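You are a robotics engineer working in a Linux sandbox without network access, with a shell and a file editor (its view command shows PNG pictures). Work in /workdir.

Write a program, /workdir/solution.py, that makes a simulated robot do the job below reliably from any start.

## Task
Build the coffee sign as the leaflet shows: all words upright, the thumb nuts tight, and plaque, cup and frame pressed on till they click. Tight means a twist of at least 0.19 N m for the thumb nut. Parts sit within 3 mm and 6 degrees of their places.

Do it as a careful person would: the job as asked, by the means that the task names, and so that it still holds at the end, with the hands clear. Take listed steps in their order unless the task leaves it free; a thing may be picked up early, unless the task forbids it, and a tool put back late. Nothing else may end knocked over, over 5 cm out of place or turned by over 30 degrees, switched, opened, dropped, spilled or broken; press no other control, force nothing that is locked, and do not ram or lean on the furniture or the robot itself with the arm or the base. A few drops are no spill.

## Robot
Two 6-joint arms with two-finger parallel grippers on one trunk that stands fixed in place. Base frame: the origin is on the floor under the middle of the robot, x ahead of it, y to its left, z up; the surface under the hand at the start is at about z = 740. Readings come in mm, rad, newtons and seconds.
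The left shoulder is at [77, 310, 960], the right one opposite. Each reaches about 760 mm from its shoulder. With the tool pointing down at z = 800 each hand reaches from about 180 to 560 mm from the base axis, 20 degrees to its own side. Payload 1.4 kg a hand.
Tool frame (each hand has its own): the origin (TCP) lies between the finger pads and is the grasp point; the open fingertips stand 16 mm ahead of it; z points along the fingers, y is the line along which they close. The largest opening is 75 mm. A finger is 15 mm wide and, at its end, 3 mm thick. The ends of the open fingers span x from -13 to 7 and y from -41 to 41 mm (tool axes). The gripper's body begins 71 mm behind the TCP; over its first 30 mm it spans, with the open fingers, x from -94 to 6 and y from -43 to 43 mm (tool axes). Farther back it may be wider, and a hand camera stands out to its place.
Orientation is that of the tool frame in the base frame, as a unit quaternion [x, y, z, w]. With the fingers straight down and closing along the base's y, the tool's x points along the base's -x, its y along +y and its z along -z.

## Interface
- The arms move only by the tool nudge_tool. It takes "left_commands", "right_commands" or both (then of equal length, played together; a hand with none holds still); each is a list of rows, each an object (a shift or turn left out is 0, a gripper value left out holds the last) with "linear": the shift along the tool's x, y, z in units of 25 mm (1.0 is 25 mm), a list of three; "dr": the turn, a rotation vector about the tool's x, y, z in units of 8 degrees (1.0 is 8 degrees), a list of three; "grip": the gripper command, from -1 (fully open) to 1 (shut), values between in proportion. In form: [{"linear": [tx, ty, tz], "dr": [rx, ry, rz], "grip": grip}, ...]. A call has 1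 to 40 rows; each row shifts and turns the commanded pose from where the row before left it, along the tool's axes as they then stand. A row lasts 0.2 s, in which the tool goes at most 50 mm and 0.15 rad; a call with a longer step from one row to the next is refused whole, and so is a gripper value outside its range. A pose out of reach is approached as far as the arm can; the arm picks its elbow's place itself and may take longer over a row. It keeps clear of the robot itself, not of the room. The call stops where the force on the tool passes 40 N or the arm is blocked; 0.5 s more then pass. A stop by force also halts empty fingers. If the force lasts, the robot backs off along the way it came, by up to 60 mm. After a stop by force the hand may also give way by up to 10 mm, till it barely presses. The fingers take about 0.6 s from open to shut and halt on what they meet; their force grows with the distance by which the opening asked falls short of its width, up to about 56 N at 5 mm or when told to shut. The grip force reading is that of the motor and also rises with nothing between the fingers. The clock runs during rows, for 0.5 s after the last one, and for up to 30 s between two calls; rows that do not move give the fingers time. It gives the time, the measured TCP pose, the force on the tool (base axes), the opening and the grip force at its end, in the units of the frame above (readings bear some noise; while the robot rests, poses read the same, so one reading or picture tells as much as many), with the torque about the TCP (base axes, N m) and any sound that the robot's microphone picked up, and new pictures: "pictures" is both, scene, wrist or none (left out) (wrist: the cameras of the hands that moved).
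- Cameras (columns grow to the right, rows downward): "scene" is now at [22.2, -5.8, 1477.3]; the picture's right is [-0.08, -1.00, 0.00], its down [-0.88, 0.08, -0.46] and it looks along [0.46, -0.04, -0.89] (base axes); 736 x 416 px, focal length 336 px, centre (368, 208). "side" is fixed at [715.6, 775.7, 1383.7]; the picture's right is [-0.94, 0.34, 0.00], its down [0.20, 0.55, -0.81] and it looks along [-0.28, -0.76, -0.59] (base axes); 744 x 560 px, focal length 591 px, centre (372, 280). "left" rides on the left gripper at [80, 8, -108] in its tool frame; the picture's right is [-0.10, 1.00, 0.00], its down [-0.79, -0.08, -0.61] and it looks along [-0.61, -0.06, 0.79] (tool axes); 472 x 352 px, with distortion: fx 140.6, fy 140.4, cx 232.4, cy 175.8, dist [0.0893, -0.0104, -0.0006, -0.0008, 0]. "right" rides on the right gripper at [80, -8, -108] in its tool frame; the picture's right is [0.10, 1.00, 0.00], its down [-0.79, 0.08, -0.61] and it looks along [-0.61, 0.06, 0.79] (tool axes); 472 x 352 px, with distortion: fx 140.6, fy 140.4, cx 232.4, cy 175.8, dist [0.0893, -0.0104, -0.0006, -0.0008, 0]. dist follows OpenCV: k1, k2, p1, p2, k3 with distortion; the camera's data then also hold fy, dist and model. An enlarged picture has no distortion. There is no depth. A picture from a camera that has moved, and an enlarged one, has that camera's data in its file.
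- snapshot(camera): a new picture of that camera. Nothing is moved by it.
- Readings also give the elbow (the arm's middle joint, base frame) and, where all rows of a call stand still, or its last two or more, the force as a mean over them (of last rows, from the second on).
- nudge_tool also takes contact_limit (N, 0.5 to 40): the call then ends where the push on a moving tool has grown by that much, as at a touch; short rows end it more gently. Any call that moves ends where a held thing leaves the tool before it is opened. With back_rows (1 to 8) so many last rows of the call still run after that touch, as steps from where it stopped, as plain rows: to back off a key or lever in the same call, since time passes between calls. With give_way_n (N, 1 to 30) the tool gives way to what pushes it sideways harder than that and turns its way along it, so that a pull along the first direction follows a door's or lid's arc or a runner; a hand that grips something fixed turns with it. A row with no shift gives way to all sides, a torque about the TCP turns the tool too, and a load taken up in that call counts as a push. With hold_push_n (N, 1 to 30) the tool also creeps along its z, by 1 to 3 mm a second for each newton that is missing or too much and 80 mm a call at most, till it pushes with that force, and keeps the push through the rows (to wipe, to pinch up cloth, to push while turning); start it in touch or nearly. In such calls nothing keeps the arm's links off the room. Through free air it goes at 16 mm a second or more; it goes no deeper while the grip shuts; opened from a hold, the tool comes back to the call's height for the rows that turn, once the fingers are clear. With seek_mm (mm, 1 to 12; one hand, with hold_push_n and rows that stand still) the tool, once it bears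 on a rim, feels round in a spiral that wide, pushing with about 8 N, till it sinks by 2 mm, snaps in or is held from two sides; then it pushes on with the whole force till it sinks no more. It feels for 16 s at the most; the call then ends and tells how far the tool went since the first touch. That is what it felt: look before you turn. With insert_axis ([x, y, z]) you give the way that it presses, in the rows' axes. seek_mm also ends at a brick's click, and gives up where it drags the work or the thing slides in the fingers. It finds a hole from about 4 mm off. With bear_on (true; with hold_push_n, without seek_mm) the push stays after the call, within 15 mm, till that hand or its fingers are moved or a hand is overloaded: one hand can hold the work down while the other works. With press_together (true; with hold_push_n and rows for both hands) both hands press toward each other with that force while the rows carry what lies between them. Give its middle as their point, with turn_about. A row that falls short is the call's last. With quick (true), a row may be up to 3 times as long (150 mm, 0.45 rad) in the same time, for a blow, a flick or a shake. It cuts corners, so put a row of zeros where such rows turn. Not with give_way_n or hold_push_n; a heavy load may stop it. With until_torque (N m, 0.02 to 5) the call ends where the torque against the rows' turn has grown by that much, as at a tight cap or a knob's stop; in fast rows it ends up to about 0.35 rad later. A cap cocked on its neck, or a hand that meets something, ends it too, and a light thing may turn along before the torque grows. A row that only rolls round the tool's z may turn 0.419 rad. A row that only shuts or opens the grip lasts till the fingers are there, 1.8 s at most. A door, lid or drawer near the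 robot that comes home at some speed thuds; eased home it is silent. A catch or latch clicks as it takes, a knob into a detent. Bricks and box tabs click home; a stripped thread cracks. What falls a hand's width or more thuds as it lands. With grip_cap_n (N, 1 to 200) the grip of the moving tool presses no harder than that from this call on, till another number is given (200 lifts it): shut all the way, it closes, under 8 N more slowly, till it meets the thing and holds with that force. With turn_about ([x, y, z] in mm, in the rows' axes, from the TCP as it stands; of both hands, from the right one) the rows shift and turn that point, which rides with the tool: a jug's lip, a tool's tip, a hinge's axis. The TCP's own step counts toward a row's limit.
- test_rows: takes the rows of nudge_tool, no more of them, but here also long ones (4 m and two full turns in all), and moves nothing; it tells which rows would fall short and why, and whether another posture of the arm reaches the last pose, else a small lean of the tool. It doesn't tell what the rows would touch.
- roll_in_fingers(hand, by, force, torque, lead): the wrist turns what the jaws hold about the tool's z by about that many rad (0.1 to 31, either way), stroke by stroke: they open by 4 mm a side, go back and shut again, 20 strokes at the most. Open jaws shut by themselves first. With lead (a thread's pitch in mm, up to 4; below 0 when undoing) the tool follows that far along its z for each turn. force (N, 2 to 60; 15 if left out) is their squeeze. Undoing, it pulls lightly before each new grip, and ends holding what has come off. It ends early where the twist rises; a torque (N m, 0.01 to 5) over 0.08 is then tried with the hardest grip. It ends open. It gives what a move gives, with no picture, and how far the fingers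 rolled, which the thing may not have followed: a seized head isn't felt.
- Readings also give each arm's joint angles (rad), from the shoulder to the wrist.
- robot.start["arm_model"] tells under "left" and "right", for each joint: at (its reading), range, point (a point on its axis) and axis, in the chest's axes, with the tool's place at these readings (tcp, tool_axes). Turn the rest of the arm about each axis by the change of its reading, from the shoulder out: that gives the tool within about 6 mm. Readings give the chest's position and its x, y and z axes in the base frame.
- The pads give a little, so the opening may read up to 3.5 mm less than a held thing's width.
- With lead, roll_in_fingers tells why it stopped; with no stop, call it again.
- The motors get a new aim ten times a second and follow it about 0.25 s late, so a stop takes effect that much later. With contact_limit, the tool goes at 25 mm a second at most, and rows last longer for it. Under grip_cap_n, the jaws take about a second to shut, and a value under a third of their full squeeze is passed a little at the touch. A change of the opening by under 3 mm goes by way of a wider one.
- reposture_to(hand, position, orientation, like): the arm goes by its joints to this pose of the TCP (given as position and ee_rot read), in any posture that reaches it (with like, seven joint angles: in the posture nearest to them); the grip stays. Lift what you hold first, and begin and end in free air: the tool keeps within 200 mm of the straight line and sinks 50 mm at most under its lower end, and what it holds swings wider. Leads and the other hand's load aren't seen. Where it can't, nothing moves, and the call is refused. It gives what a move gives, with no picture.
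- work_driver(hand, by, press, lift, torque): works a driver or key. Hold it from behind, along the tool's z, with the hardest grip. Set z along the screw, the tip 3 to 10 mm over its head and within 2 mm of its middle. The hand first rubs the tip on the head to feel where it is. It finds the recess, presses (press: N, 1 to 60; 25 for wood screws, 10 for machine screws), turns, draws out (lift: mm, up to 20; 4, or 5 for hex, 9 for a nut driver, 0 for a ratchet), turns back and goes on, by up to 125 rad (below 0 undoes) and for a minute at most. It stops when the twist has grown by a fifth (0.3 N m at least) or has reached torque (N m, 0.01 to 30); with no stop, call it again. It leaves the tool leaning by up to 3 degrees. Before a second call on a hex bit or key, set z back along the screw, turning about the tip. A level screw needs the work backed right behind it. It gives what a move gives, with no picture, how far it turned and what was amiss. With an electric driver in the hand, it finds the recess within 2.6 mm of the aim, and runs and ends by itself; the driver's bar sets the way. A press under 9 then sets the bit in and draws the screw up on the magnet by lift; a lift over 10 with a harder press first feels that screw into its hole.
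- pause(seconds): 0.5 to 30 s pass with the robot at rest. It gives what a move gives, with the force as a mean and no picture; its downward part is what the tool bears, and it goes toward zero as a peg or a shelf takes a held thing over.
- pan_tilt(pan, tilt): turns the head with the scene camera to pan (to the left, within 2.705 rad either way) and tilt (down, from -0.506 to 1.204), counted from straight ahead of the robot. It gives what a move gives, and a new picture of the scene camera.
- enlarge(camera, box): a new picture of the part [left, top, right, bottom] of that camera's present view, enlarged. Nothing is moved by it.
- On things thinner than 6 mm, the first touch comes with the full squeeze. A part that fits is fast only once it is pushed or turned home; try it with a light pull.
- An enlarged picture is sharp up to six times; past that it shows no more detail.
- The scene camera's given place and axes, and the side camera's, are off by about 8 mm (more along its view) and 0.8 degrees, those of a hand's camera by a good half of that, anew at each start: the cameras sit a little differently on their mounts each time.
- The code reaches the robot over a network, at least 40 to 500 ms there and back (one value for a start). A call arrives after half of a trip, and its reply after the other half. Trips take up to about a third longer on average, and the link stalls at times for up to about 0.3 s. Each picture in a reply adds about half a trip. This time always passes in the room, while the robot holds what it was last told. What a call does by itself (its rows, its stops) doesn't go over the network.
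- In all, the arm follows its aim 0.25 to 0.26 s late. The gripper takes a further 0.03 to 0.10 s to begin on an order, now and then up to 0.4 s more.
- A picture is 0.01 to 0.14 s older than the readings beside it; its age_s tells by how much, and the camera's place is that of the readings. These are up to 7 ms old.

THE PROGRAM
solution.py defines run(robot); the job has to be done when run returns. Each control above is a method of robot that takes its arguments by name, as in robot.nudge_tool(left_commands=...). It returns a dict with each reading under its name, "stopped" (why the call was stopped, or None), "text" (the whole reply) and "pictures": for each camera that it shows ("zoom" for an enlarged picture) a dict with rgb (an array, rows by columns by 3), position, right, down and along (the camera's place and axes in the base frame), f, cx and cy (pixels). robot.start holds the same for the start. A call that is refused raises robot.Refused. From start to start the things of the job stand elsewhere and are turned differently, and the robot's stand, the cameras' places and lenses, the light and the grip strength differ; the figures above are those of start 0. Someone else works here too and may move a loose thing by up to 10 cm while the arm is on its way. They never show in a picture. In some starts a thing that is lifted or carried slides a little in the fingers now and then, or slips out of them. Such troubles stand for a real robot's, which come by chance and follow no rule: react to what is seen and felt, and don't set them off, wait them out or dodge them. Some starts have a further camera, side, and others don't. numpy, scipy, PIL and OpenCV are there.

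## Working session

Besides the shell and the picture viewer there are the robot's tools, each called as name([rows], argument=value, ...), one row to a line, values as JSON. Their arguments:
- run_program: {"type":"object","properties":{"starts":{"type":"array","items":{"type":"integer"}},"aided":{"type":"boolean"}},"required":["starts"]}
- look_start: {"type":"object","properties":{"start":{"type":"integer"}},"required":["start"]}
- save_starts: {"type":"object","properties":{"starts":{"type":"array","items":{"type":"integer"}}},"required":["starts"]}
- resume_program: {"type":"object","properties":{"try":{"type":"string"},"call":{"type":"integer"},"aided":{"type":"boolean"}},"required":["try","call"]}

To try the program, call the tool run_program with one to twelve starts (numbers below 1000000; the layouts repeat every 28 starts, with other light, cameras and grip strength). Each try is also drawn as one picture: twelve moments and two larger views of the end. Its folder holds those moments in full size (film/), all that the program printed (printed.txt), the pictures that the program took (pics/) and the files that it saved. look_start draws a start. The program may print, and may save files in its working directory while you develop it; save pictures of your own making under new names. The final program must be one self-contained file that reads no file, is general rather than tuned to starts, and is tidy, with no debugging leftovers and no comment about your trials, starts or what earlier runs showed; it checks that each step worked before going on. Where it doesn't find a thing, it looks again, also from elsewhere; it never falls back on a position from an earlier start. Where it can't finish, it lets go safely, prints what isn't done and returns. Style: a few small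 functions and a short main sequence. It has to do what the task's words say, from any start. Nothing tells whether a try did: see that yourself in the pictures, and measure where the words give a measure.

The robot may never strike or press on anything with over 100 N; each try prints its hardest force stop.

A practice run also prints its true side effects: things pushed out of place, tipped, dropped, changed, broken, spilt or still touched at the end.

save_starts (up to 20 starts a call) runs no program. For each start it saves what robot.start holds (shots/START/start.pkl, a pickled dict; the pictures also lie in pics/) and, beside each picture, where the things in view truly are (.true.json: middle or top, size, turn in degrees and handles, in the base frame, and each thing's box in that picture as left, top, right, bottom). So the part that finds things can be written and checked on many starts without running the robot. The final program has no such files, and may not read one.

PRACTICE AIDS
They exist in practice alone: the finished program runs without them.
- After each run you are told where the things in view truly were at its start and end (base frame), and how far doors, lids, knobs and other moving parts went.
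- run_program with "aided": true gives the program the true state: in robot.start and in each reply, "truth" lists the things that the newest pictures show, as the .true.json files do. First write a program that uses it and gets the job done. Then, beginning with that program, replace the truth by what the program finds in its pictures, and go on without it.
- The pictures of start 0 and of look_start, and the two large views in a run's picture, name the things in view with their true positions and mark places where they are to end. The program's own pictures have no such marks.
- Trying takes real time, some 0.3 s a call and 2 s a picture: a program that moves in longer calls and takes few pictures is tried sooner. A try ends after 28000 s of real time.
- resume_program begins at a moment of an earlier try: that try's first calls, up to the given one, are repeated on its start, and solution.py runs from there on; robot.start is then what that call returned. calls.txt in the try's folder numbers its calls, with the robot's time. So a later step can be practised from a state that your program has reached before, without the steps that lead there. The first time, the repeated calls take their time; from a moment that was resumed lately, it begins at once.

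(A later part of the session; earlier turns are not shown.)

run_program(starts=[164,165,166,167,168,169,170,171,172,173,174,175])

```text
start 164: the program ran to its end; ended at 2825 s after 1313 calls; force stops 0; side effects: none; picture: runs/039_start164/film.png
truly, at the start (base frame, mm): sign board middle [578.0, -25.0, 758.0], turned -83.0 degrees; letter tag middle [541.0, 217.0, 745.0], turned 106.0 degrees; letter tag middle [649.0, 325.0, 745.0], turned -89.0 degrees; letter tag middle [421.0, 313.0, 745.0], turned 84.0 degrees; long frame rail middle [542.0, -234.0, 747.0], turned -2.0 degrees; short frame rail middle [501.0, -358.0, 747.0], turned -76.0 degrees; long frame rail middle [474.0, -284.0, 747.0], turned -2.0 degrees; short frame rail middle [718.0, -439.0, 747.0], turned -72.0 degrees; word plaque middle [397.0, -58.0, 747.0], turned -89.0 degrees; cup ornament middle [359.0, -199.0, 747.0], turned -54.0 degrees; thumb nut middle [429.0, 151.0, 747.0], turned 109.0 degrees; thumb nut middle [395.0, 379.0, 747.0], turned 87.0 degrees; thumb nut middle [350.0, 226.0, 747.0], turned -56.0 degrees
truly, at the end (base frame, mm): sign board middle [446.0, -28.0, 758.0], turned -92.0 degrees; letter tag middle [467.0, 49.0, 759.0], turned -92.0 degrees; letter tag middle [465.0, -29.0, 759.0], turned -92.0 degrees; letter tag middle [462.0, -107.0, 759.0], turned -92.0 degrees; long frame rail middle [538.0, -31.0, 761.0], turned 88.0 degrees; short frame rail middle [450.0, 104.0, 761.0], turned -92.0 degrees; long frame rail middle [353.0, -25.0, 761.0], turned 88.0 degrees; short frame rail middle [441.0, -160.0, 761.0], turned -92.0 degrees; word plaque middle [385.0, 6.0, 761.0], turned -92.0 degrees; cup ornament middle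 [381.0, -107.0, 761.0], turned -92.0 degrees; thumb nut middle [500.0, -108.0, 772.0], turned -39.0 degrees; thumb nut middle [505.0, 48.0, 772.0], turned 97.0 degrees; thumb nut middle [503.0, -30.0, 772.0], turned -14.0 degrees; partition wall middle [431.0, -543.0, 783.0], turned -90.0 degrees; porch railing middle [431.0, -657.0, 767.0], turned -90.0 degrees; end wall middle [486.0, -543.0, 787.0], turned -90.0 degrees
Mishap: the cup is not where it should be.
Mishap: the EE tag slipped out of the fingers.
Mishap: the CO nut slipped out of the fingers.
The sign is built.

start 165: the program ran to its end; ended at 1676 s after 718 calls; force stops 0; side effects: none; picture: runs/039_start165/film.png
truly, at the start (base frame, mm): sign board middle [556.0, -122.0, 758.0], turned -89.0 degrees; letter tag middle [640.0, 115.0, 745.0], turned -64.0 degrees; letter tag middle [567.0, 313.0, 745.0], turned 7.0 degrees; letter tag middle [494.0, 164.0, 745.0], turned -102.0 degrees; long frame rail middle [564.0, -507.0, 747.0], turned -1.0 degrees; short frame rail middle [655.0, -413.0, 747.0], turned -82.0 degrees; long frame rail middle [482.0, -299.0, 747.0], turned -5.0 degrees; short frame rail middle [471.0, -397.0, 747.0], turned 104.0 degrees; word plaque middle [389.0, 35.0, 747.0], turned 83.0 degrees; cup ornament middle [353.0, -83.0, 747.0], turned 90.0 degrees; thumb nut middle [354.0, 342.0, 747.0], turned 27.0 degrees; thumb nut middle [340.0, 232.0, 747.0], turned -38.0 degrees; thumb nut middle [425.0, 338.0, 747.0], turned 83.0 degrees
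truly, at the end (base frame, mm): sign board middle [435.0, -117.0, 758.0], turned -85.0 degrees; letter tag middle [447.0, -38.0, 759.0], turned -85.0 degrees; letter tag middle [454.0, -116.0, 759.0], turned -85.0 degrees; letter tag middle [461.0, -193.0, 759.0], turned -85.0 degrees; long frame rail middle [564.0, -507.0, 747.0], turned -1.0 degrees; short frame rail middle [655.0, -413.0, 747.0], turned -82.0 degrees; long frame rail middle [482.0, -299.0, 747.0], turned -5.0 degrees; short frame rail middle [471.0, -397.0, 747.0], turned 104.0 degrees; word plaque middle [413.0, 196.0, 747.0], turned 67.0 degrees; cup ornament middle [410.0, -354.0, 747.0], turned -90.0 degrees; thumb nut middle [367.0, 311.0, 747.0], turned 30.0 degrees; thumb nut middle [485.0, -35.0, 772.0], turned -171.0 degrees; thumb nut middle [492.0, -112.0, 772.0], turned -70.0 degrees; partition wall middle [431.0, -593.0, 783.0], turned -90.0 degrees; end wall middle [486.0, -593.0, 787.0], turned -90.0 degrees; porch railing middle [431.0, -707.0, 767.0], turned -90.0 degrees
Mishap: the CO nut slipped out of the fingers.
Mishap: no hand can get at the EE nut.
Mishap: no hand can get at the EE nut.
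Mishap: no hand can get at the EE nut.
Mishap: no hand can get at the EE nut.
Mishap: no hand can get at the EE nut.
Mishap: no hand can get at the EE nut.
Not done: EE nut, cup, plaque, upper rail, lower rail, left rail, right rail.

start 166: the program ran to its end; ended at 3260 s after 1740 calls; force stops 0; side effects: none; picture: runs/039_start166/film.png
truly, at the start (base frame, mm): sign board middle [454.0, -37.0, 758.0], turned -85.0 degrees; letter tag middle [435.0, 164.0, 745.0], turned -96.0 degrees; letter tag middle [345.0, 367.0, 745.0], turned -81.0 degrees; letter tag middle [512.0, 285.0, 745.0], turned -103.0 degrees; long frame rail middle [420.0, -218.0, 747.0], turned -2.0 degrees; short frame rail middle [437.0, -318.0, 747.0], turned -88.0 degrees; long frame rail middle [375.0, -271.0, 747.0], turned -3.0 degrees; short frame rail middle [594.0, -421.0, 747.0], turned 72.0 degrees; word plaque middle [268.0, 72.0, 747.0], turned -107.0 degrees; cup ornament middle [299.0, -117.0, 747.0], turned -126.0 degrees; thumb nut middle [583.0, 361.0, 747.0], turned 86.0 degrees; thumb nut middle [318.0, 221.0, 747.0], turned -26.0 degrees; thumb nut middle [339.0, 300.0, 747.0], turned 85.0 degrees
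truly, at the end (base frame, mm): sign board middle [448.0, -40.0, 758.0], turned -82.0 degrees; letter tag middle [456.0, 39.0, 759.0], turned -82.0 degrees; letter tag middle [467.0, -38.0, 759.0], turned -82.0 degrees; letter tag middle [479.0, -115.0, 759.0], turned -82.0 degrees; long frame rail middle [540.0, -27.0, 761.0], turned -82.0 degrees; short frame rail middle [437.0, -318.0, 747.0], turned -88.0 degrees; long frame rail middle [375.0, -271.0, 747.0], turned -3.0 degrees; short frame rail middle [594.0, -421.0, 747.0], turned 72.0 degrees; word plaque middle [382.0, -18.0, 761.0], turned -82.0 degrees; cup ornament middle [398.0, -129.0, 761.0], turned -82.0 degrees; thumb nut middle [505.0, -32.0, 772.0], turned -1.0 degrees; thumb nut middle [516.0, -109.0, 772.0], turned -35.0 degrees; thumb nut middle [493.0, 45.0, 772.0], turned -1.0 degrees; partition wall middle [331.0, -543.0, 783.0], turned -90.0 degrees; end wall middle [386.0, -543.0, 787.0], turned -90.0 degrees; porch railing middle [331.0, -657.0, 767.0], turned -90.0 degrees
Mishap: the CO nut slipped out of the fingers.
Mishap: the upper rail does not click home.
Mishap: the upper rail does not click home.
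Mishap: the upper rail does not click home.
Mishap: the upper rail does not click home.
Mishap: the upper rail does not click home.
Mishap: the upper rail does not click home.
Not done: upper rail, lower rail, left rail, right rail.

start 167: the program ran to its end; ended at 4619 s after 2672 calls; force stops 1, the hardest at 43 N; side effects: none; picture: runs/039_start167/film.png
truly, at the start (base frame, mm): sign board middle [482.0, 57.0, 758.0], turned 89.0 degrees; letter tag middle [379.0, 265.0, 745.0], turned -98.0 degrees; letter tag middle [550.0, 482.0, 745.0], turned -86.0 degrees; letter tag middle [569.0, 352.0, 745.0], turned -106.0 degrees; long frame rail middle [383.0, -118.0, 747.0], turned 0.0 degrees; short frame rail middle [293.0, -14.0, 747.0], turned 133.0 degrees; long frame rail middle [420.0, -204.0, 747.0], turned 4.0 degrees; short frame rail middle [507.0, -258.0, 747.0], turned -84.0 degrees; word plaque middle [277.0, 143.0, 747.0], turned -88.0 degrees; cup ornament middle [293.0, -309.0, 747.0], turned 127.0 degrees; thumb nut middle [342.0, 179.0, 747.0], turned 49.0 degrees; thumb nut middle [365.0, 406.0, 747.0], turned 160.0 degrees; thumb nut middle [294.0, 462.0, 747.0], turned 154.0 degrees; partition wall middle [331.0, -443.0, 783.0], turned -90.0 degrees; end wall middle [386.0, -443.0, 787.0], turned -90.0 degrees
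truly, at the end (base frame, mm): sign board middle [476.0, 56.0, 758.0], turned 88.0 degrees; letter tag middle [454.0, -21.0, 759.0], turned 87.0 degrees; letter tag middle [457.0, 58.0, 759.0], turned 87.0 degrees; letter tag middle [461.0, 135.0, 759.0], turned 88.0 degrees; long frame rail middle [383.0, 60.0, 761.0], turned 87.0 degrees; short frame rail middle [293.0, -14.0, 747.0], turned 133.0 degrees; long frame rail middle [317.0, 265.0, 747.0], turned -18.0 degrees; short frame rail middle [507.0, -258.0, 747.0], turned -84.0 degrees; word plaque middle [536.0, 22.0, 761.0], turned 87.0 degrees; cup ornament middle [542.0, 135.0, 761.0], turned 87.0 degrees; thumb nut middle [422.0, 137.0, 772.0], turned -105.0 degrees; thumb nut middle [419.0, 59.0, 772.0], turned 72.0 degrees; thumb nut middle [416.0, -19.0, 772.0], turned 74.0 degrees; partition wall middle [331.0, -443.0, 783.0], turned -90.0 degrees; porch railing middle [331.0, -557.0, 767.0], turned -90.0 degrees; end wall middle [386.0, -443.0, 787.0], turned -90.0 degrees
Mishap: the FF tag slipped out of the fingers.
Mishap: the upper rail slipped out of the fingers.
Mishap: the upper rail does not go on its pins.
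Mishap: the upper rail slipped out of the fingers.
Mishap: the upper rail does not go on its pins.
Mishap: the upper rail does not go on its pins.
Mishap: the lower rail does not go on its pins.
Mishap: the left arm was stopped on its way.
Mishap: the left arm was stopped on its way.
Mishap: the lower rail does not go on its pins.
Mishap: the lower rail does not go on its pins.
Mishap: the lower rail slipped out of the fingers.
Not done: lower rail, left rail, right rail.

start 168: the program ran to its end; ended at 3437 s after 1791 calls; force stops 0; side effects: none; picture: runs/039_start168/film.png
truly, at the start (base frame, mm): sign board middle [504.0, -41.0, 758.0], turned -84.0 degrees; letter tag middle [472.0, 178.0, 745.0], turned 100.0 degrees; letter tag middle [477.0, 365.0, 745.0], turned -151.0 degrees; letter tag middle [508.0, 260.0, 745.0], turned -89.0 degrees; long frame rail middle [471.0, -235.0, 747.0], turned 2.0 degrees; short frame rail middle [437.0, -382.0, 747.0], turned -93.0 degrees; long frame rail middle [476.0, -451.0, 747.0], turned -177.0 degrees; short frame rail middle [589.0, -343.0, 747.0], turned -90.0 degrees; word plaque middle [314.0, 98.0, 747.0], turned 99.0 degrees; cup ornament middle [301.0, -159.0, 747.0], turned -76.0 degrees; thumb nut middle [373.0, 140.0, 747.0], turned -177.0 degrees; thumb nut middle [394.0, 359.0, 747.0], turned 174.0 degrees; thumb nut middle [714.0, 333.0, 747.0], turned -5.0 degrees
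truly, at the end (base frame, mm): sign board middle [461.0, -34.0, 758.0], turned -82.0 degrees; letter tag middle [470.0, 45.0, 759.0], turned -83.0 degrees; letter tag middle [480.0, -32.0, 759.0], turned -82.0 degrees; letter tag middle [491.0, -109.0, 759.0], turned -83.0 degrees; long frame rail middle [553.0, -22.0, 761.0], turned 98.0 degrees; short frame rail middle [437.0, -382.0, 747.0], turned -93.0 degrees; long frame rail middle [370.0, -46.0, 761.0], turned -83.0 degrees; short frame rail middle [444.0, 97.0, 761.0], turned -83.0 degrees; word plaque middle [396.0, -11.0, 761.0], turned -83.0 degrees; cup ornament middle [410.0, -123.0, 761.0], turned -83.0 degrees; thumb nut middle [518.0, -27.0, 772.0], turned 88.0 degrees; thumb nut middle [508.0, 51.0, 772.0], turned 117.0 degrees; thumb nut middle [528.0, -104.0, 772.0], turned -108.0 degrees; partition wall middle [381.0, -543.0, 783.0], turned -90.0 degrees; end wall middle [436.0, -543.0, 787.0], turned -90.0 degrees; porch railing middle [381.0, -657.0, 767.0], turned -90.0 degrees
Mishap: the left rail does not click home.
Mishap: the left rail does not click home.
Mishap: the left rail does not click home.
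Mishap: the left rail does not click home.
Mishap: the left rail does not click home.
Mishap: the left rail does not click home.
Not done: left rail, right rail.

start 169: the program ran to its end; ended at 2862 s after 1230 calls; force stops 0; side effects: none; picture: runs/039_start169/film.png
truly, at the start (base frame, mm): sign board middle [479.0, -144.0, 758.0], turned 97.0 degrees; letter tag middle [371.0, 227.0, 745.0], turned 50.0 degrees; letter tag middle [660.0, 227.0, 745.0], turned 99.0 degrees; letter tag middle [497.0, 78.0, 745.0], turned -92.0 degrees; long frame rail middle [459.0, -329.0, 747.0], turned 4.0 degrees; short frame rail middle [477.0, -477.0, 747.0], turned -83.0 degrees; long frame rail middle [469.0, -388.0, 747.0], turned 0.0 degrees; short frame rail middle [393.0, -434.0, 747.0], turned 89.0 degrees; word plaque middle [321.0, -125.0, 747.0], turned -90.0 degrees; cup ornament middle [286.0, -382.0, 747.0], turned -94.0 degrees; thumb nut middle [604.0, 107.0, 747.0], turned 112.0 degrees; thumb nut middle [267.0, -70.0, 747.0], turned -60.0 degrees; thumb nut middle [367.0, 89.0, 747.0], turned -81.0 degrees
truly, at the end (base frame, mm): sign board middle [482.0, -148.0, 758.0], turned 99.0 degrees; letter tag middle [475.0, -228.0, 759.0], turned 99.0 degrees; letter tag middle [463.0, -151.0, 759.0], turned 99.0 degrees; letter tag middle [451.0, -74.0, 759.0], turned 99.0 degrees; long frame rail middle [391.0, -162.0, 761.0], turned 99.0 degrees; short frame rail middle [462.0, -17.0, 761.0], turned -81.0 degrees; long frame rail middle [573.0, -134.0, 761.0], turned 99.0 degrees; short frame rail middle [502.0, -278.0, 761.0], turned 99.0 degrees; word plaque middle [548.0, -170.0, 761.0], turned 99.0 degrees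; cup ornament middle [531.0, -58.0, 761.0], turned 99.0 degrees; thumb nut middle [414.0, -79.0, 772.0], turned 47.0 degrees; thumb nut middle [426.0, -156.0, 772.0], turned 10.0 degrees; thumb nut middle [437.0, -233.0, 772.0], turned -151.0 degrees; partition wall middle [381.0, -643.0, 783.0], turned -90.0 degrees; end wall middle [436.0, -643.0, 787.0], turned -90.0 degrees; porch railing middle [381.0, -757.0, 767.0], turned -90.0 degrees
The sign is built.

start 170: the program ran to its end; ended at 2483 s after 1243 calls; force stops 0; side effects: none; picture: runs/039_start170/film.png
truly, at the start (base frame, mm): sign board middle [534.0, -1.0, 758.0], turned -89.0 degrees; letter tag middle [535.0, 211.0, 745.0], turned -75.0 degrees; letter tag middle [657.0, 428.0, 745.0], turned -61.0 degrees; letter tag middle [577.0, 296.0, 745.0], turned -91.0 degrees; long frame rail middle [576.0, -185.0, 747.0], turned 3.0 degrees; short frame rail middle [607.0, -342.0, 747.0], turned 73.0 degrees; long frame rail middle [560.0, -262.0, 747.0], turned -5.0 degrees; short frame rail middle [422.0, -349.0, 747.0], turned -108.0 degrees; word plaque middle [355.0, 144.0, 747.0], turned -106.0 degrees; cup ornament middle [386.0, -166.0, 747.0], turned 136.0 degrees; thumb nut middle [369.0, 295.0, 747.0], turned 90.0 degrees; thumb nut middle [421.0, 228.0, 747.0], turned -23.0 degrees; thumb nut middle [346.0, 373.0, 747.0], turned 66.0 degrees; partition wall middle [431.0, -493.0, 783.0], turned -90.0 degrees
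truly, at the end (base frame, mm): sign board middle [450.0, -11.0, 758.0], turned -90.0 degrees; letter tag middle [468.0, 67.0, 759.0], turned -90.0 degrees; letter tag middle [469.0, -11.0, 759.0], turned -90.0 degrees; letter tag middle [469.0, -89.0, 759.0], turned -90.0 degrees; long frame rail middle [542.0, -10.0, 761.0], turned 90.0 degrees; short frame rail middle [449.0, 122.0, 761.0], turned -90.0 degrees; long frame rail middle [357.0, -11.0, 761.0], turned 90.0 degrees; short frame rail middle [450.0, -143.0, 761.0], turned -90.0 degrees; word plaque middle [387.0, 21.0, 761.0], turned -90.0 degrees; cup ornament middle [388.0, -92.0, 761.0], turned -90.0 degrees; thumb nut middle [507.0, -10.0, 772.0], turned -34.0 degrees; thumb nut middle [507.0, -88.0, 772.0], turned -13.0 degrees; thumb nut middle [506.0, 68.0, 772.0], turned 105.0 degrees; partition wall middle [431.0, -493.0, 783.0], turned -90.0 degrees; porch railing middle [431.0, -607.0, 767.0], turned -90.0 degrees; end wall middle [486.0, -493.0, 787.0], turned -90.0 degrees
The sign is built.

start 171: the program ran to its end; ended at 3475 s after 1427 calls; force stops 0; side effects: none; picture: runs/039_start171/film.png
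truly, at the start (base frame, mm): sign board middle [561.0, -63.0, 758.0], turned -98.0 degrees; letter tag middle [422.0, 199.0, 745.0], turned -118.0 degrees; letter tag middle [548.0, 301.0, 745.0], turned -87.0 degrees; letter tag middle [558.0, 149.0, 745.0], turned -74.0 degrees; long frame rail middle [525.0, -290.0, 747.0], turned -178.0 degrees; short frame rail middle [446.0, -434.0, 747.0], turned 75.0 degrees; long frame rail middle [511.0, -327.0, 747.0], turned -1.0 degrees; short frame rail middle [656.0, -392.0, 747.0], turned 95.0 degrees; word plaque middle [361.0, -59.0, 747.0], turned 42.0 degrees; cup ornament middle [395.0, 77.0, 747.0], turned -65.0 degrees; thumb nut middle [337.0, 27.0, 747.0], turned -6.0 degrees; thumb nut middle [690.0, 199.0, 747.0], turned 0.0 degrees; thumb nut middle [428.0, 299.0, 747.0], turned -137.0 degrees
truly, at the end (base frame, mm): sign board middle [478.0, -70.0, 758.0], turned -86.0 degrees; letter tag middle [490.0, 9.0, 759.0], turned -86.0 degrees; letter tag middle [496.0, -68.0, 759.0], turned -86.0 degrees; letter tag middle [503.0, -146.0, 759.0], turned -85.0 degrees; long frame rail middle [385.0, -77.0, 761.0], turned -86.0 degrees; short frame rail middle [488.0, -202.0, 761.0], turned 94.0 degrees; long frame rail middle [570.0, -63.0, 761.0], turned 94.0 degrees; short frame rail middle [468.0, 62.0, 761.0], turned 94.0 degrees; word plaque middle [413.0, -43.0, 761.0], turned -86.0 degrees; cup ornament middle [422.0, -155.0, 761.0], turned -85.0 degrees; thumb nut middle [540.0, -143.0, 772.0], turned -97.0 degrees; thumb nut middle [534.0, -66.0, 772.0], turned -126.0 degrees; thumb nut middle [529.0, 12.0, 772.0], turned 115.0 degrees; partition wall middle [431.0, -593.0, 783.0], turned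 -90.0 degrees; end wall middle [486.0, -593.0, 787.0], turned -90.0 degrees; porch railing middle [431.0, -707.0, 767.0], turned -90.0 degrees
Mishap: the FF tag is not where it should be.
Mishap: the EE nut slipped out of the fingers.
The sign is built.

start 172: the program ran to its end; ended at 3061 s after 1374 calls; force stops 0; side effects: none; picture: runs/039_start172/film.png
truly, at the start (base frame, mm): sign board middle [488.0, 8.0, 758.0], turned -91.0 degrees; letter tag middle [337.0, 392.0, 745.0], turned 100.0 degrees; letter tag middle [511.0, 399.0, 745.0], turned 62.0 degrees; letter tag middle [488.0, 233.0, 745.0], turned 118.0 degrees; long frame rail middle [418.0, -168.0, 747.0], turned -1.0 degrees; short frame rail middle [506.0, -314.0, 747.0], turned 110.0 degrees; long frame rail middle [432.0, -223.0, 747.0], turned -4.0 degrees; short frame rail middle [505.0, -397.0, 747.0], turned -92.0 degrees; word plaque middle [299.0, 41.0, 747.0], turned -69.0 degrees; cup ornament middle [231.0, -104.0, 747.0], turned 2.0 degrees; thumb nut middle [288.0, -96.0, 747.0], turned -135.0 degrees; thumb nut middle [247.0, 306.0, 747.0], turned -106.0 degrees; thumb nut middle [306.0, 195.0, 747.0], turned 172.0 degrees; partition wall middle [331.0, -493.0, 783.0], turned -90.0 degrees; leaflet middle [729.0, -90.0, 873.0], turned -96.0 degrees; end wall middle [386.0, -493.0, 787.0], turned -90.0 degrees
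truly, at the end (base frame, mm): sign board middle [452.0, -11.0, 758.0], turned -100.0 degrees; letter tag middle [484.0, 62.0, 759.0], turned -100.0 degrees; letter tag middle [471.0, -15.0, 759.0], turned -100.0 degrees; letter tag middle [457.0, -91.0, 759.0], turned -100.0 degrees; long frame rail middle [543.0, -27.0, 761.0], turned 80.0 degrees; short frame rail middle [474.0, 119.0, 761.0], turned -100.0 degrees; long frame rail middle [361.0, 4.0, 761.0], turned 80.0 degrees; short frame rail middle [430.0, -142.0, 761.0], turned -100.0 degrees; word plaque middle [396.0, 30.0, 761.0], turned -100.0 degrees; cup ornament middle [377.0, -81.0, 761.0], turned -100.0 degrees; thumb nut middle [495.0, -98.0, 772.0], turned 94.0 degrees; thumb nut middle [521.0, 56.0, 772.0], turned 40.0 degrees; thumb nut middle [508.0, -21.0, 772.0], turned 71.0 degrees; partition wall middle [331.0, -493.0, 783.0], turned -90.0 degrees; porch railing middle [331.0, -607.0, 767.0], turned -90.0 degrees; end wall middle [386.0, -493.0, 787.0], turned -90.0 degrees
The sign is built.

start 173: the program ran to its end; ended at 2190 s after 1104 calls; force stops 0; side effects: none; picture: runs/039_start173/film.png
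truly, at the start (base frame, mm): sign board middle [543.0, -41.0, 758.0], turned -87.0 degrees; letter tag middle [582.0, 160.0, 745.0], turned -102.0 degrees; letter tag middle [582.0, 366.0, 745.0], turned 20.0 degrees; letter tag middle [580.0, 260.0, 745.0], turned -87.0 degrees; long frame rail middle [489.0, -233.0, 747.0], turned 3.0 degrees; short frame rail middle [494.0, -318.0, 747.0], turned -81.0 degrees; long frame rail middle [525.0, -272.0, 747.0], turned 0.0 degrees; short frame rail middle [665.0, -394.0, 747.0], turned 52.0 degrees; word plaque middle [354.0, 84.0, 747.0], turned 45.0 degrees; cup ornament middle [446.0, -389.0, 747.0], turned -101.0 degrees; thumb nut middle [393.0, 215.0, 747.0], turned 43.0 degrees; thumb nut middle [464.0, 290.0, 747.0], turned 166.0 degrees; thumb nut middle [444.0, 227.0, 747.0], turned -140.0 degrees; partition wall middle [431.0, -543.0, 783.0], turned -90.0 degrees; end wall middle [486.0, -543.0, 787.0], turned -90.0 degrees
truly, at the end (base frame, mm): sign board middle [440.0, -46.0, 758.0], turned -87.0 degrees; letter tag middle [455.0, 32.0, 759.0], turned -87.0 degrees; letter tag middle [460.0, -45.0, 759.0], turned -87.0 degrees; letter tag middle [464.0, -123.0, 759.0], turned -87.0 degrees; long frame rail middle [348.0, -51.0, 761.0], turned 93.0 degrees; short frame rail middle [434.0, 86.0, 761.0], turned -87.0 degrees; long frame rail middle [533.0, -41.0, 761.0], turned 93.0 degrees; short frame rail middle [447.0, -178.0, 761.0], turned 93.0 degrees; word plaque middle [377.0, -17.0, 761.0], turned -87.0 degrees; cup ornament middle [382.0, -130.0, 761.0], turned -87.0 degrees; thumb nut middle [493.0, 35.0, 772.0], turned 145.0 degrees; thumb nut middle [497.0, -43.0, 772.0], turned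 -162.0 degrees; thumb nut middle [501.0, -121.0, 772.0], turned 137.0 degrees; partition wall middle [431.0, -543.0, 783.0], turned -90.0 degrees; porch railing middle [431.0, -657.0, 767.0], turned -90.0 degrees; end wall middle [486.0, -543.0, 787.0], turned -90.0 degrees
Mishap: the FF nut is not where it should be.
The sign is built.

start 174: the program ran to its end; ended at 408 s after 169 calls; force stops 0; side effects: none; picture: runs/039_start174/film.png
truly, at the start (base frame, mm): sign board middle [506.0, 35.0, 758.0], turned -90.0 degrees; letter tag middle [532.0, 227.0, 745.0], turned -85.0 degrees; letter tag middle [421.0, 441.0, 745.0], turned -93.0 degrees; letter tag middle [311.0, 337.0, 745.0], turned -175.0 degrees; long frame rail middle [459.0, -156.0, 747.0], turned -1.0 degrees; short frame rail middle [549.0, -279.0, 747.0], turned -90.0 degrees; long frame rail middle [482.0, -226.0, 747.0], turned 0.0 degrees; short frame rail middle [438.0, -379.0, 747.0], turned -66.0 degrees; word plaque middle [358.0, -59.0, 747.0], turned 79.0 degrees; cup ornament middle [416.0, 280.0, 747.0], turned 27.0 degrees; thumb nut middle [289.0, 147.0, 747.0], turned -73.0 degrees; thumb nut middle [547.0, 305.0, 747.0], turned 156.0 degrees; thumb nut middle [532.0, 362.0, 747.0], turned -41.0 degrees; partition wall middle [381.0, -493.0, 783.0], turned -90.0 degrees; end wall middle [436.0, -493.0, 787.0], turned -90.0 degrees; porch railing middle [381.0, -607.0, 767.0], turned -90.0 degrees
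truly, at the end (base frame, mm): sign board middle [433.0, 23.0, 758.0], turned -101.0 degrees; letter tag middle [467.0, 95.0, 759.0], turned -101.0 degrees; letter tag middle [421.0, 441.0, 745.0], turned -93.0 degrees; letter tag middle [311.0, 337.0, 745.0], turned -175.0 degrees; long frame rail middle [459.0, -156.0, 747.0], turned -1.0 degrees; short frame rail middle [549.0, -279.0, 747.0], turned -90.0 degrees; long frame rail middle [482.0, -226.0, 747.0], turned 0.0 degrees; short frame rail middle [438.0, -379.0, 747.0], turned -66.0 degrees; word plaque middle [361.0, 275.0, 747.0], turned 67.0 degrees; cup ornament middle [416.0, 280.0, 747.0], turned 27.0 degrees; thumb nut middle [289.0, 147.0, 747.0], turned -73.0 degrees; thumb nut middle [547.0, 305.0, 747.0], turned 156.0 degrees; thumb nut middle [532.0, 362.0, 747.0], turned -41.0 degrees; partition wall middle [381.0, -493.0, 783.0], turned -90.0 degrees; porch railing middle [381.0, -607.0, 767.0], turned -90.0 degrees; end wall middle [436.0, -493.0, 787.0], turned -90.0 degrees
Mishap: no hand can get at the FF tag.
Mishap: no hand can get at the FF tag.
Mishap: no hand can get at the FF tag.
Mishap: no hand can get at the FF tag.
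Mishap: no hand can get at the FF tag.
Mishap: no hand can get at the FF tag.
Not done: FF tag, EE tag, CO nut, FF nut, EE nut, cup, plaque, upper rail, lower rail, left rail, right rail.

start 175: the program ran to its end; ended at 2470 s after 1132 calls; force stops 0; side effects: none; picture: runs/039_start175/film.png
truly, at the start (base frame, mm): sign board middle [500.0, -37.0, 758.0], turned -91.0 degrees; letter tag middle [556.0, 177.0, 745.0], turned -94.0 degrees; letter tag middle [556.0, 366.0, 745.0], turned -86.0 degrees; letter tag middle [552.0, 265.0, 745.0], turned -94.0 degrees; long frame rail middle [484.0, -231.0, 747.0], turned 4.0 degrees; short frame rail middle [294.0, -127.0, 747.0], turned -13.0 degrees; long frame rail middle [484.0, -330.0, 747.0], turned -21.0 degrees; short frame rail middle [556.0, -460.0, 747.0], turned 85.0 degrees; word plaque middle [336.0, 45.0, 747.0], turned 100.0 degrees; cup ornament middle [259.0, 41.0, 747.0], turned -178.0 degrees; thumb nut middle [418.0, 358.0, 747.0], turned 159.0 degrees; thumb nut middle [302.0, 225.0, 747.0], turned -23.0 degrees; thumb nut middle [421.0, 141.0, 747.0], turned -23.0 degrees
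truly, at the end (base frame, mm): sign board middle [442.0, -36.0, 758.0], turned -88.0 degrees; letter tag middle [458.0, 43.0, 759.0], turned -88.0 degrees; letter tag middle [462.0, -35.0, 759.0], turned -88.0 degrees; letter tag middle [465.0, -113.0, 759.0], turned -88.0 degrees; long frame rail middle [535.0, -32.0, 761.0], turned 92.0 degrees; short frame rail middle [437.0, 97.0, 761.0], turned 92.0 degrees; long frame rail middle [350.0, -40.0, 761.0], turned 92.0 degrees; short frame rail middle [448.0, -168.0, 761.0], turned 92.0 degrees; word plaque middle [379.0, -6.0, 761.0], turned -88.0 degrees; cup ornament middle [384.0, -119.0, 761.0], turned -87.0 degrees; thumb nut middle [496.0, 45.0, 772.0], turned 176.0 degrees; thumb nut middle [503.0, -111.0, 772.0], turned 90.0 degrees; thumb nut middle [499.0, -33.0, 772.0], turned -129.0 degrees; partition wall middle [381.0, -543.0, 783.0], turned -90.0 degrees; porch railing middle [381.0, -657.0, 767.0], turned -90.0 degrees; end wall middle [436.0, -543.0, 787.0], turned -90.0 degrees
The sign is built.
```

```bash
cd /workdir; ls; ls runs | tail -30; wc -l src/*.py; for s in 165 166 167 168 174; do echo "== $s"; cat runs/039_start$s/printed.txt; ls runs/039_start$s; done
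```

```text
__pycache__
_all.py
bak
dbg
exp
pics
runs
shots
solution.py
src
start0
tools
035_start148
035_start149
035_start150
035_start151
036_start140
037_start140
038_start152
038_start153
038_start154
038_start155
038_start156
038_start157
038_start158
038_start159
038_start160
038_start161
038_start162
038_start163
039_start164
039_start165
039_start166
039_start167
039_start168
039_start169
039_start170
039_start171
039_start172
039_start173
039_start174
039_start175
   84 src/a_geom.py
   81 src/b_shape.py
   57 src/c_kit.py
  227 src/d_fit.py
  104 src/f_kin.py
  154 src/g_arm.py
   63 src/h_map.py
  159 src/i_find.py
  133 src/k_bench.py
   63 src/l_survey.py
  103 src/m_plan.py
  204 src/p_act.py
  156 src/r_build.py
   61 src/z_main.py
 1649 total
== 165
Mishap: the CO nut slipped out of the fingers.
Mishap: no hand can get at the EE nut.
Mishap: no hand can get at the EE nut.
Mishap: no hand can get at the EE nut.
Mishap: no hand can get at the EE nut.
Mishap: no hand can get at the EE nut.
Mishap: no hand can get at the EE nut.
Not done: EE nut, cup, plaque, upper rail, lower rail, left rail, right rail.
calls.txt
film
film.png
pics
printed.txt
solution.py
== 166
Mishap: the CO nut slipped out of the fingers.
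Mishap: the upper rail does not click home.
Mishap: the upper rail does not click home.
Mishap: the upper rail does not click home.
Mishap: the upper rail does not click home.
Mishap: the upper rail does not click home.
Mishap: the upper rail does not click home.
Not done: upper rail, lower rail, left rail, right rail.
calls.txt
film
film.png
pics
printed.txt
solution.py
== 167
Mishap: the FF tag slipped out of the fingers.
Mishap: the upper rail slipped out of the fingers.
Mishap: the upper rail does not go on its pins.
Mishap: the upper rail slipped out of the fingers.
Mishap: the upper rail does not go on its pins.
Mishap: the upper rail does not go on its pins.
Mishap: the lower rail does not go on its pins.
Mishap: the left arm was stopped on its way.
Mishap: the left arm was stopped on its way.
Mishap: the lower rail does not go on its pins.
Mishap: the lower rail does not go on its pins.
Mishap: the lower rail slipped out of the fingers.
Not done: lower rail, left rail, right rail.
calls.txt
film
film.png
pics
printed.txt
solution.py
== 168
Mishap: the left rail does not click home.
Mishap: the left rail does not click home.
Mishap: the left rail does not click home.
Mishap: the left rail does not click home.
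Mishap: the left rail does not click home.
Mishap: the left rail does not click home.
Not done: left rail, right rail.
calls.txt
film
film.png
pics
printed.txt
solution.py
== 174
Mishap: no hand can get at the FF tag.
Mishap: no hand can get at the FF tag.
Mishap: no hand can get at the FF tag.
Mishap: no hand can get at the FF tag.
Mishap: no hand can get at the FF tag.
Mishap: no hand can get at the FF tag.
Not done: FF tag, EE tag, CO nut, FF nut, EE nut, cup, plaque, upper rail, lower rail, left rail, right rail.
calls.txt
film
film.png
pics
printed.txt
solution.py
```

```bash
cd /workdir; cat src/g_arm.py src/k_bench.py
```

```text
# ---------------------------------------------------------------- cameras and arms

DETOUR = np.array([0.009, 0, 0, 0, 0.02, 0.02])     # takes up the slack of the joints that a descent leaves still


class Camera(Body):
    def __init__(self, robot, name, picture, local, parent=None):
        super().__init__(local, parent=parent, name=name)
        self.robot, self.f = robot, picture["f"]
        self.centre, self.size = np.array([picture["cx"], picture["cy"]]), np.array(picture["rgb"].shape[1::-1])

    def enlarge(self, rays):
        """An enlarged view that holds these directions, each given as (right, down) per unit of depth."""
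        pixels = np.clip(self.f * np.array(rays) + self.centre, 0, self.size)
        size = self.size * max(*np.ptp(pixels, axis=0) / self.size, 1 / 6)
        low = np.clip((pixels.min(0) + pixels.max(0) - size) / 2, 0, self.size - size)
        box = [round(edge) for edge in (*low, *(low + size))]
        return View(self.robot.enlarge(camera=self.name, box=box)["pictures"]["zoom"], self)

    def view_of(self, points, margin):
        """An enlarged view that holds these points, with a margin in mm."""
        p = apply(inv(self.pose), points)
        return self.enlarge(np.vstack([(p[:, :2] + m) / np.maximum(p[:, 2:], 20) for m in (-margin, margin)]))


class Arm:
    """One arm: its readings, what pictures have told about their errors, and its moves.

    tool.pose is where the tool truly is, read is where the robot thinks it is, aim is where it was told to go.
    """

    def __init__(self, robot, hand):
        self.robot, self.hand, self.side = robot, hand, 1 if hand == "left" else -1
        self.errors = np.zeros(18)      # of the joints' zeros, the shoulder's pose and the tool's pose
        self.doubt = linalg.block_diag(np.eye(6) * (2 * DEG) ** 2, spread(9, 0.9), spread(1.5, 0.6))
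        self.play = np.eye(4)
        self.tool = Body(np.eye(4))
        self.jaws = {sign: Body(np.eye(4), parent=self.tool) for sign in FINGERS}
        self.tips, self.hull = ([Body(np.eye(4), FINGERS[sign][k], jaw) for sign, jaw in self.jaws.items()]
                                for k in (0, 1))
        self.hull += [Body(np.eye(4), PALM, self.tool), *self.tips]
        self.heard = ""
        self.take(robot.start)
        self.aim, self.parked = self.read, False
        self.held, self.grasp = None, None      # a part, and its pose in the hand
        picture = robot.start["pictures"][hand]
        self.camera = Camera(robot, hand, picture, inv(self.read) @ camera_pose(picture), self.tool)

    def take(self, reply):
        position, turn, self.opening, self.force, self.torque = (
            np.array(reply[f"{self.hand}_{key}"]) for key in ("position", "ee_rot", "opening", "ft_force", "ft_torque"))
        self.reply, self.read = reply, pose(position, Rotation.from_quat(turn).as_rotvec())
        self.tool.local = self.links()[-1] @ self.play
        self.heard += "".join(line for line in reply["text"].splitlines() if "heard" in line)
        [note("   ", line) for line in reply["text"].splitlines() if "heard" in line]  #DEV
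        for sign, jaw in self.jaws.items():
            jaw.local = pose((0, sign * self.opening / 2, 0))

    def grip_number(self):
        """Which of the held part's grips is nearest to how it sits in the hand."""
        return length(length((GRIPS[self.held.shape].poses - inv(self.grasp)) * (60, 60, 60, 1))).argmin()

    def footing(self):
        place = pose(shoulder(self.side))
        return place @ untwist(self.errors[6:12]) @ inv(place)

    def links(self):
        """Where the joints and the tool truly are, as far as the errors are known."""
        frames = link_poses(self.side, joints_for(self.side, self.read) + self.errors[:6])
        return self.footing() @ np.array([*frames[:-1], frames[-1] @ untwist(self.errors[12:])])

    def limbs(self):
        """What else of the arm hides things from the head's camera."""
        return [Body(self.tool.pose, STALK)] + [Body(self.links()[k], shape) for k, shape in LIMBS.items()]

    def joints_at(self, targets):
        """What the joints read when the tool truly is at a pose, or at each of an array of poses."""
        tools = inv(self.footing()) @ targets @ inv(untwist(self.errors[12:]) @ self.play)
        return joints_for(self.side, tools) - self.errors[:6]

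    def aim_for(self, target):
        return link_poses(self.side, self.joints_at(target))[-1]

    def forecast(self):
        """How the tool's pose depends on the errors, and its covariance."""
        *joints, tool = self.links()
        by_joint = [adjoint(inv(tool) @ joint)[:, 3:] @ axis for joint, axis in zip(joints, JOINT_AXES)]
        slopes = np.column_stack([*by_joint, adjoint(inv(tool) @ pose(shoulder(self.side))), np.eye(6)])
        return slopes, slopes @ self.doubt @ slopes.T + spread(0.9, 0.2)

    def learn(self, covariance):
        """Improves the errors from the tool's pose as a picture has just set it."""
        seen, (slopes, expected) = self.tool.local, self.forecast()
        gain = self.doubt @ slopes.T @ inv(expected)
        self.errors = self.errors + gain @ twist(inv(self.links()[-1]) @ seen)
        self.doubt = self.doubt - gain @ (expected - covariance) @ gain.T
        self.play = inv(self.links()[-1]) @ seen

    def send(self, rows, **options):
        """Plays rows; tells whether they ran to their end."""
        for first in range(0, len(rows), 40):
            self.take(self.robot.nudge_tool(**{self.hand + "_commands": rows[first:first + 40]}, **options))
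            if self.reply["stopped"] or "out of reach" in self.reply["text"]:
                note("STOP", self.reply["stopped"] or "SHORT" + extra(self.reply)[57:])  #DEV
                self.aim = self.read
                if self.held and self.opening < GRIPS[self.held.shape].width - 5:
                    raise Failure(f"the {self.held.name} slipped out of the fingers")
                return False
        return True

    def follow(self, aims, **options):
        aims = [aim for a, b in itertools.pairwise([self.aim, *aims]) for aim in between(a, b, 45, 0.145)]
        steps = [twist(inv(a) @ b) for a, b in itertools.pairwise([self.aim, *aims])]
        self.aim, self.parked = aims[-1], False
        return self.send([{"linear": (s[:3] / 25).tolist(), "dr": (s[3:] / (8 * DEG)).tolist()} for s in steps],
                         **options)

    def glide(self, target, pace=10.0):
        """Moves the tool along a straight line, by pace mm a row."""
        return self.follow(between(self.aim, self.aim_for(target), pace, 0.1))

    def route(self, corners):
        """Aims, one for each row, that lead straight through these sets of joint angles."""
        aims, pace = [], 20 if self.held else 36
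        for a, b in itertools.pairwise(corners):
            rough = [link_poses(self.side, joints)[-1] for joints in np.linspace(a, b, 6)]
            steps = np.array([twist(inv(p) @ q) for p, q in itertools.pairwise(rough)])
            count = int(5 * max(length(steps[:, :3]).max() / pace, length(steps[:, 3:]).max() / 0.13)) + 1
            aims += [link_poses(self.side, joints)[-1] for joints in np.linspace(a, b, count + 1)[1:]]
        return aims

    def trim(self, share):
        """Makes later moves allow for a share of what the tool now misses its aim by."""
        self.aim = self.aim @ untwist(share * twist(inv(self.aim) @ self.read))

    def settle(self, target, tolerance=0.4):
        """Brings the tool to a target in free air, always from above and from one side, for the joints' friction."""
        if leeway(self.joints_at(target)) < -0.01:
            raise Failure(f"the work has got out of the {self.hand} hand's reach")
        aim = self.aim_for(target)
        aside = [link_poses(self.side, joints_for(self.side, raised(aim, 8)) + share * DETOUR)[-1]
                 for share in (1, 1, 0.6, 0.3)]
        for _ in range(7):
            self.follow([raised(self.aim, max(aim[2, 3] + 8 - self.aim[2, 3], 0)), *aside,
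                         *(raised(aim, height) for height in np.linspace(8, 0, 6))])
            off = (self.tool.pose - target)[:3, 3] * (1, 1, 0.4)
            if length(off) < tolerance and length(twist(inv(self.tool.pose) @ target)[3:]) < tolerance * DEG:
                break
            self.trim(0.7 if length(off) < 1.5 else 1)

    def open_to(self, width):
        self.send([{"grip": float(np.clip(1 - width / 37.5, -1, 1))}])


# ---------------------------------------------------------------- keeping track of things

WIDE = [(-1.25, -1.2), (1.25, 0.66)]       # the part of a hand camera's view that shows the table
CERTAIN, SURE, SEEN = 0.8, 0.68, 0.45     # shares of a thing's edges that a picture has to confirm


class Part(Body):
    """A part of the sign: loose without a parent, else in a hand or on the board."""

    def __init__(self, name, shape, seats):
        super().__init__(np.eye(4), shape, name=name)
        self.upright, self.seats, self.clicked, self.done = shape, seats, False, False


class Bench:
    """The arms, the kit and what is known of the table. things lists those of the kit whose places are known."""

    def __init__(self, robot):
        self.robot, self.arms = robot, [Arm(robot, "left"), Arm(robot, "right")]
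        self.board, self.parts, self.things = Body(np.eye(4), BOARD, name="board"), [Part(*p) for p in PARTS], []
        self.head = Camera(robot, "scene", robot.start["pictures"]["scene"], np.eye(4), Body(np.eye(4)))
        self.fixtures = height_map([Body(np.eye(4), PLATE)])     # heights of what is not part of the kit
        self.tabletop = np.zeros(MAP_SIZE, bool)
        self.retries = 0

    def loose(self, shape=None):
        return [part for part in self.parts
                if part in self.things and part.parent is None and shape in (None, part.shape)]

    def heights(self, without=None):
        return np.maximum(height_map([thing for thing in self.things if thing is not without]), self.fixtures)

    def way(self, arm, target):
        """Joint angles that lead to a pose, the hand drawn in and lifted as far as it takes to clear everything."""
        heights, points = grown(self.heights(without=arm.held), 16), hand_points(arm.opening)
        if arm.held:
            points = np.r_[points, apply(arm.held.local, arm.held.shape.points[::4])]
        if apply(target, points)[:, 2].min() < TABLE + 15:
            raise Failure(f"the {arm.hand} hand or its load would meet the table")
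        start, end = joints_for(arm.side, arm.aim), arm.joints_at(target)
        ways = []
        for draw in (0.02, 0.05, 0.1, 0.17, 0.25, 0.35, 0.5, 0.75):
            over = np.clip([start, end] + draw * np.array([0, -1, 0.4, 0.6, 0, 0]), *(JOINT_RANGES + (0.02, -0.02)).T)
            room = headroom(heights, np.array(arm.route(np.linspace(*over, 12))), points).min()
            ways.append((room, [start, *over, end]))
            if room > 25:
                break
        return max(ways, key=lambda way: way[0])[1]

    def travel(self, arm, target):
        """Takes a hand to a pose, setting out anew where a joint's end has cut the way short."""
        for _ in range(4):
            arm.play, arm.aim = np.eye(4), arm.read
            if arm.follow(arm.route(self.way(arm, target))):
                break
            if arm.reply["stopped"]:
                raise Failure(f"the {arm.hand} arm was stopped on its way")

    def park(self, arm):
        if not arm.parked:
            self.travel(arm, flat(135, 505 * arm.side, 0 if arm.held else 70 * DEG * arm.side, 990) @ FINGERS_DOWN)
            arm.parked = True

    def visit(self, arm, target):
        """Takes a hand to a pose with the other one out of the way."""
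        self.park(self.arms[arm is self.arms[0]])
        self.travel(arm, target)

    def look(self, arm, doubts=(), close_up=None, from_above=None):
        """Fits the hand and all things to a picture from the hand.

        doubts holds the covariances of things that may be off; of the points close_up the hand takes a further
        picture, and the head of the points from_above.
        """
        views, screens, doubt = [arm.camera.enlarge(WIDE)], arm.hull, arm.forecast()[1]
        free = {thing: sliding(0.5, 0.5) for thing in self.things if thing.parent is None}
        if close_up is not None:
            views.append(arm.camera.view_of(close_up, 12))
        if from_above is not None:
            views.append(self.head.view_of(from_above, 25))
            views[-1].screens, free[self.head] = arm.limbs(), spread(0.3, 0.05)
        before = arm.tool.pose  #DEV
        if np.trace(doubt[:3, :3]) > 12:
            for share in (1, 0.3):
                search(views[0], self.things, arm.tool, share * doubt, screens)
        fit = self.best_fit(views, free | {arm.tool: doubt}, dict(doubts), screens)
        if all(fit.support(thing) > SEEN for thing in doubts):
            arm.learn(fit.covariance(arm.tool))
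        note(" look", arm.hand, shot(fit, views, "look"), tw(inv(before) @ arm.tool.pose), " ".join(f"{t.name}:{fit.support(t):.2f}" for t in self.things if fit.extent(t) > 80 and (fit.support(t) < 0.6 or t in dict(doubts))))  #DEV
        for thing in doubts:
            if fit.support(thing) < SEEN:
                raise Failure(f"the {thing.name} is not where it should be")
        return fit

    def best_fit(self, views, free, doubts, screens):
        """Fits from the expected poses, then more and more widely while things are left in doubt."""
        priors, trials = {body: body.local for body in free | doubts}, []
        for width, reach, roam, enough in ((1, 7, 0, 0.93), (6, 18, 0, SURE), (4, 7, 12, 0)):
            restore_poses(priors)
            for thing, doubt in doubts.items() if roam else ():
                search(views[0], self.things, thing, roam * doubt, screens)
            fit = Fit(views, self.things, free | {thing: width * doubts[thing] for thing in doubts}, screens, reach)
            qualities = [fit.quality(thing) for thing in doubts]
            trials.append((sum(qualities) - 0.025 * len(trials), fit, {body: body.local for body in priors}))
            if all(quality > enough for quality in qualities):
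                break
        _, fit, poses = max(trials, key=lambda trial: trial[0])
        if fit is not trials[0][1] or len(trials) > 2: note("  poor", [round(t[0], 2) for t in trials])  #DEV
        restore_poses(poses)
        return fit

    def calibrate(self, arm):
        """Finds where the camera sits on the hand, from the fingertips, and then how the arm's readings err."""
        x, y = self.board.pose[:2, 3]
        stands = [flat(0.3 * x + ahead, 0.3 * y + aside * arm.side, yaw * DEG * arm.side, TABLE + height) @ FINGERS_DOWN
                  for ahead, aside, yaw, height in [(220, 260, 0, 110), (320, 200, -95, 100), (200, 30, -10, 120)]]
        views = []
        for stand in stands:
            self.visit(arm, stand)
            views.append(arm.camera.view_of(np.vstack([apply(t.pose, t.shape.corners) for t in arm.tips]), 14))
        given, trials = arm.camera.local, []
        for view in views:
            arm.camera.local = given
            search(view, arm.tips, arm.camera, spread(4, 0.01))
            fit = Fit(views, arm.tips, {arm.camera: spread(4, 0.01)}, arm.hull, reach=4)
            trials.append((sum(map(fit.support, arm.tips)), arm.camera.local))
            note("mount", shot(fit, views, "m"), trials[-1][0], (arm.camera.local - given)[:3, 3])  #DEV
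        arm.camera.local = max(trials, key=lambda trial: trial[0])[1]
        for stand in reversed(stands):
            self.visit(arm, stand)
            self.look(arm)
```

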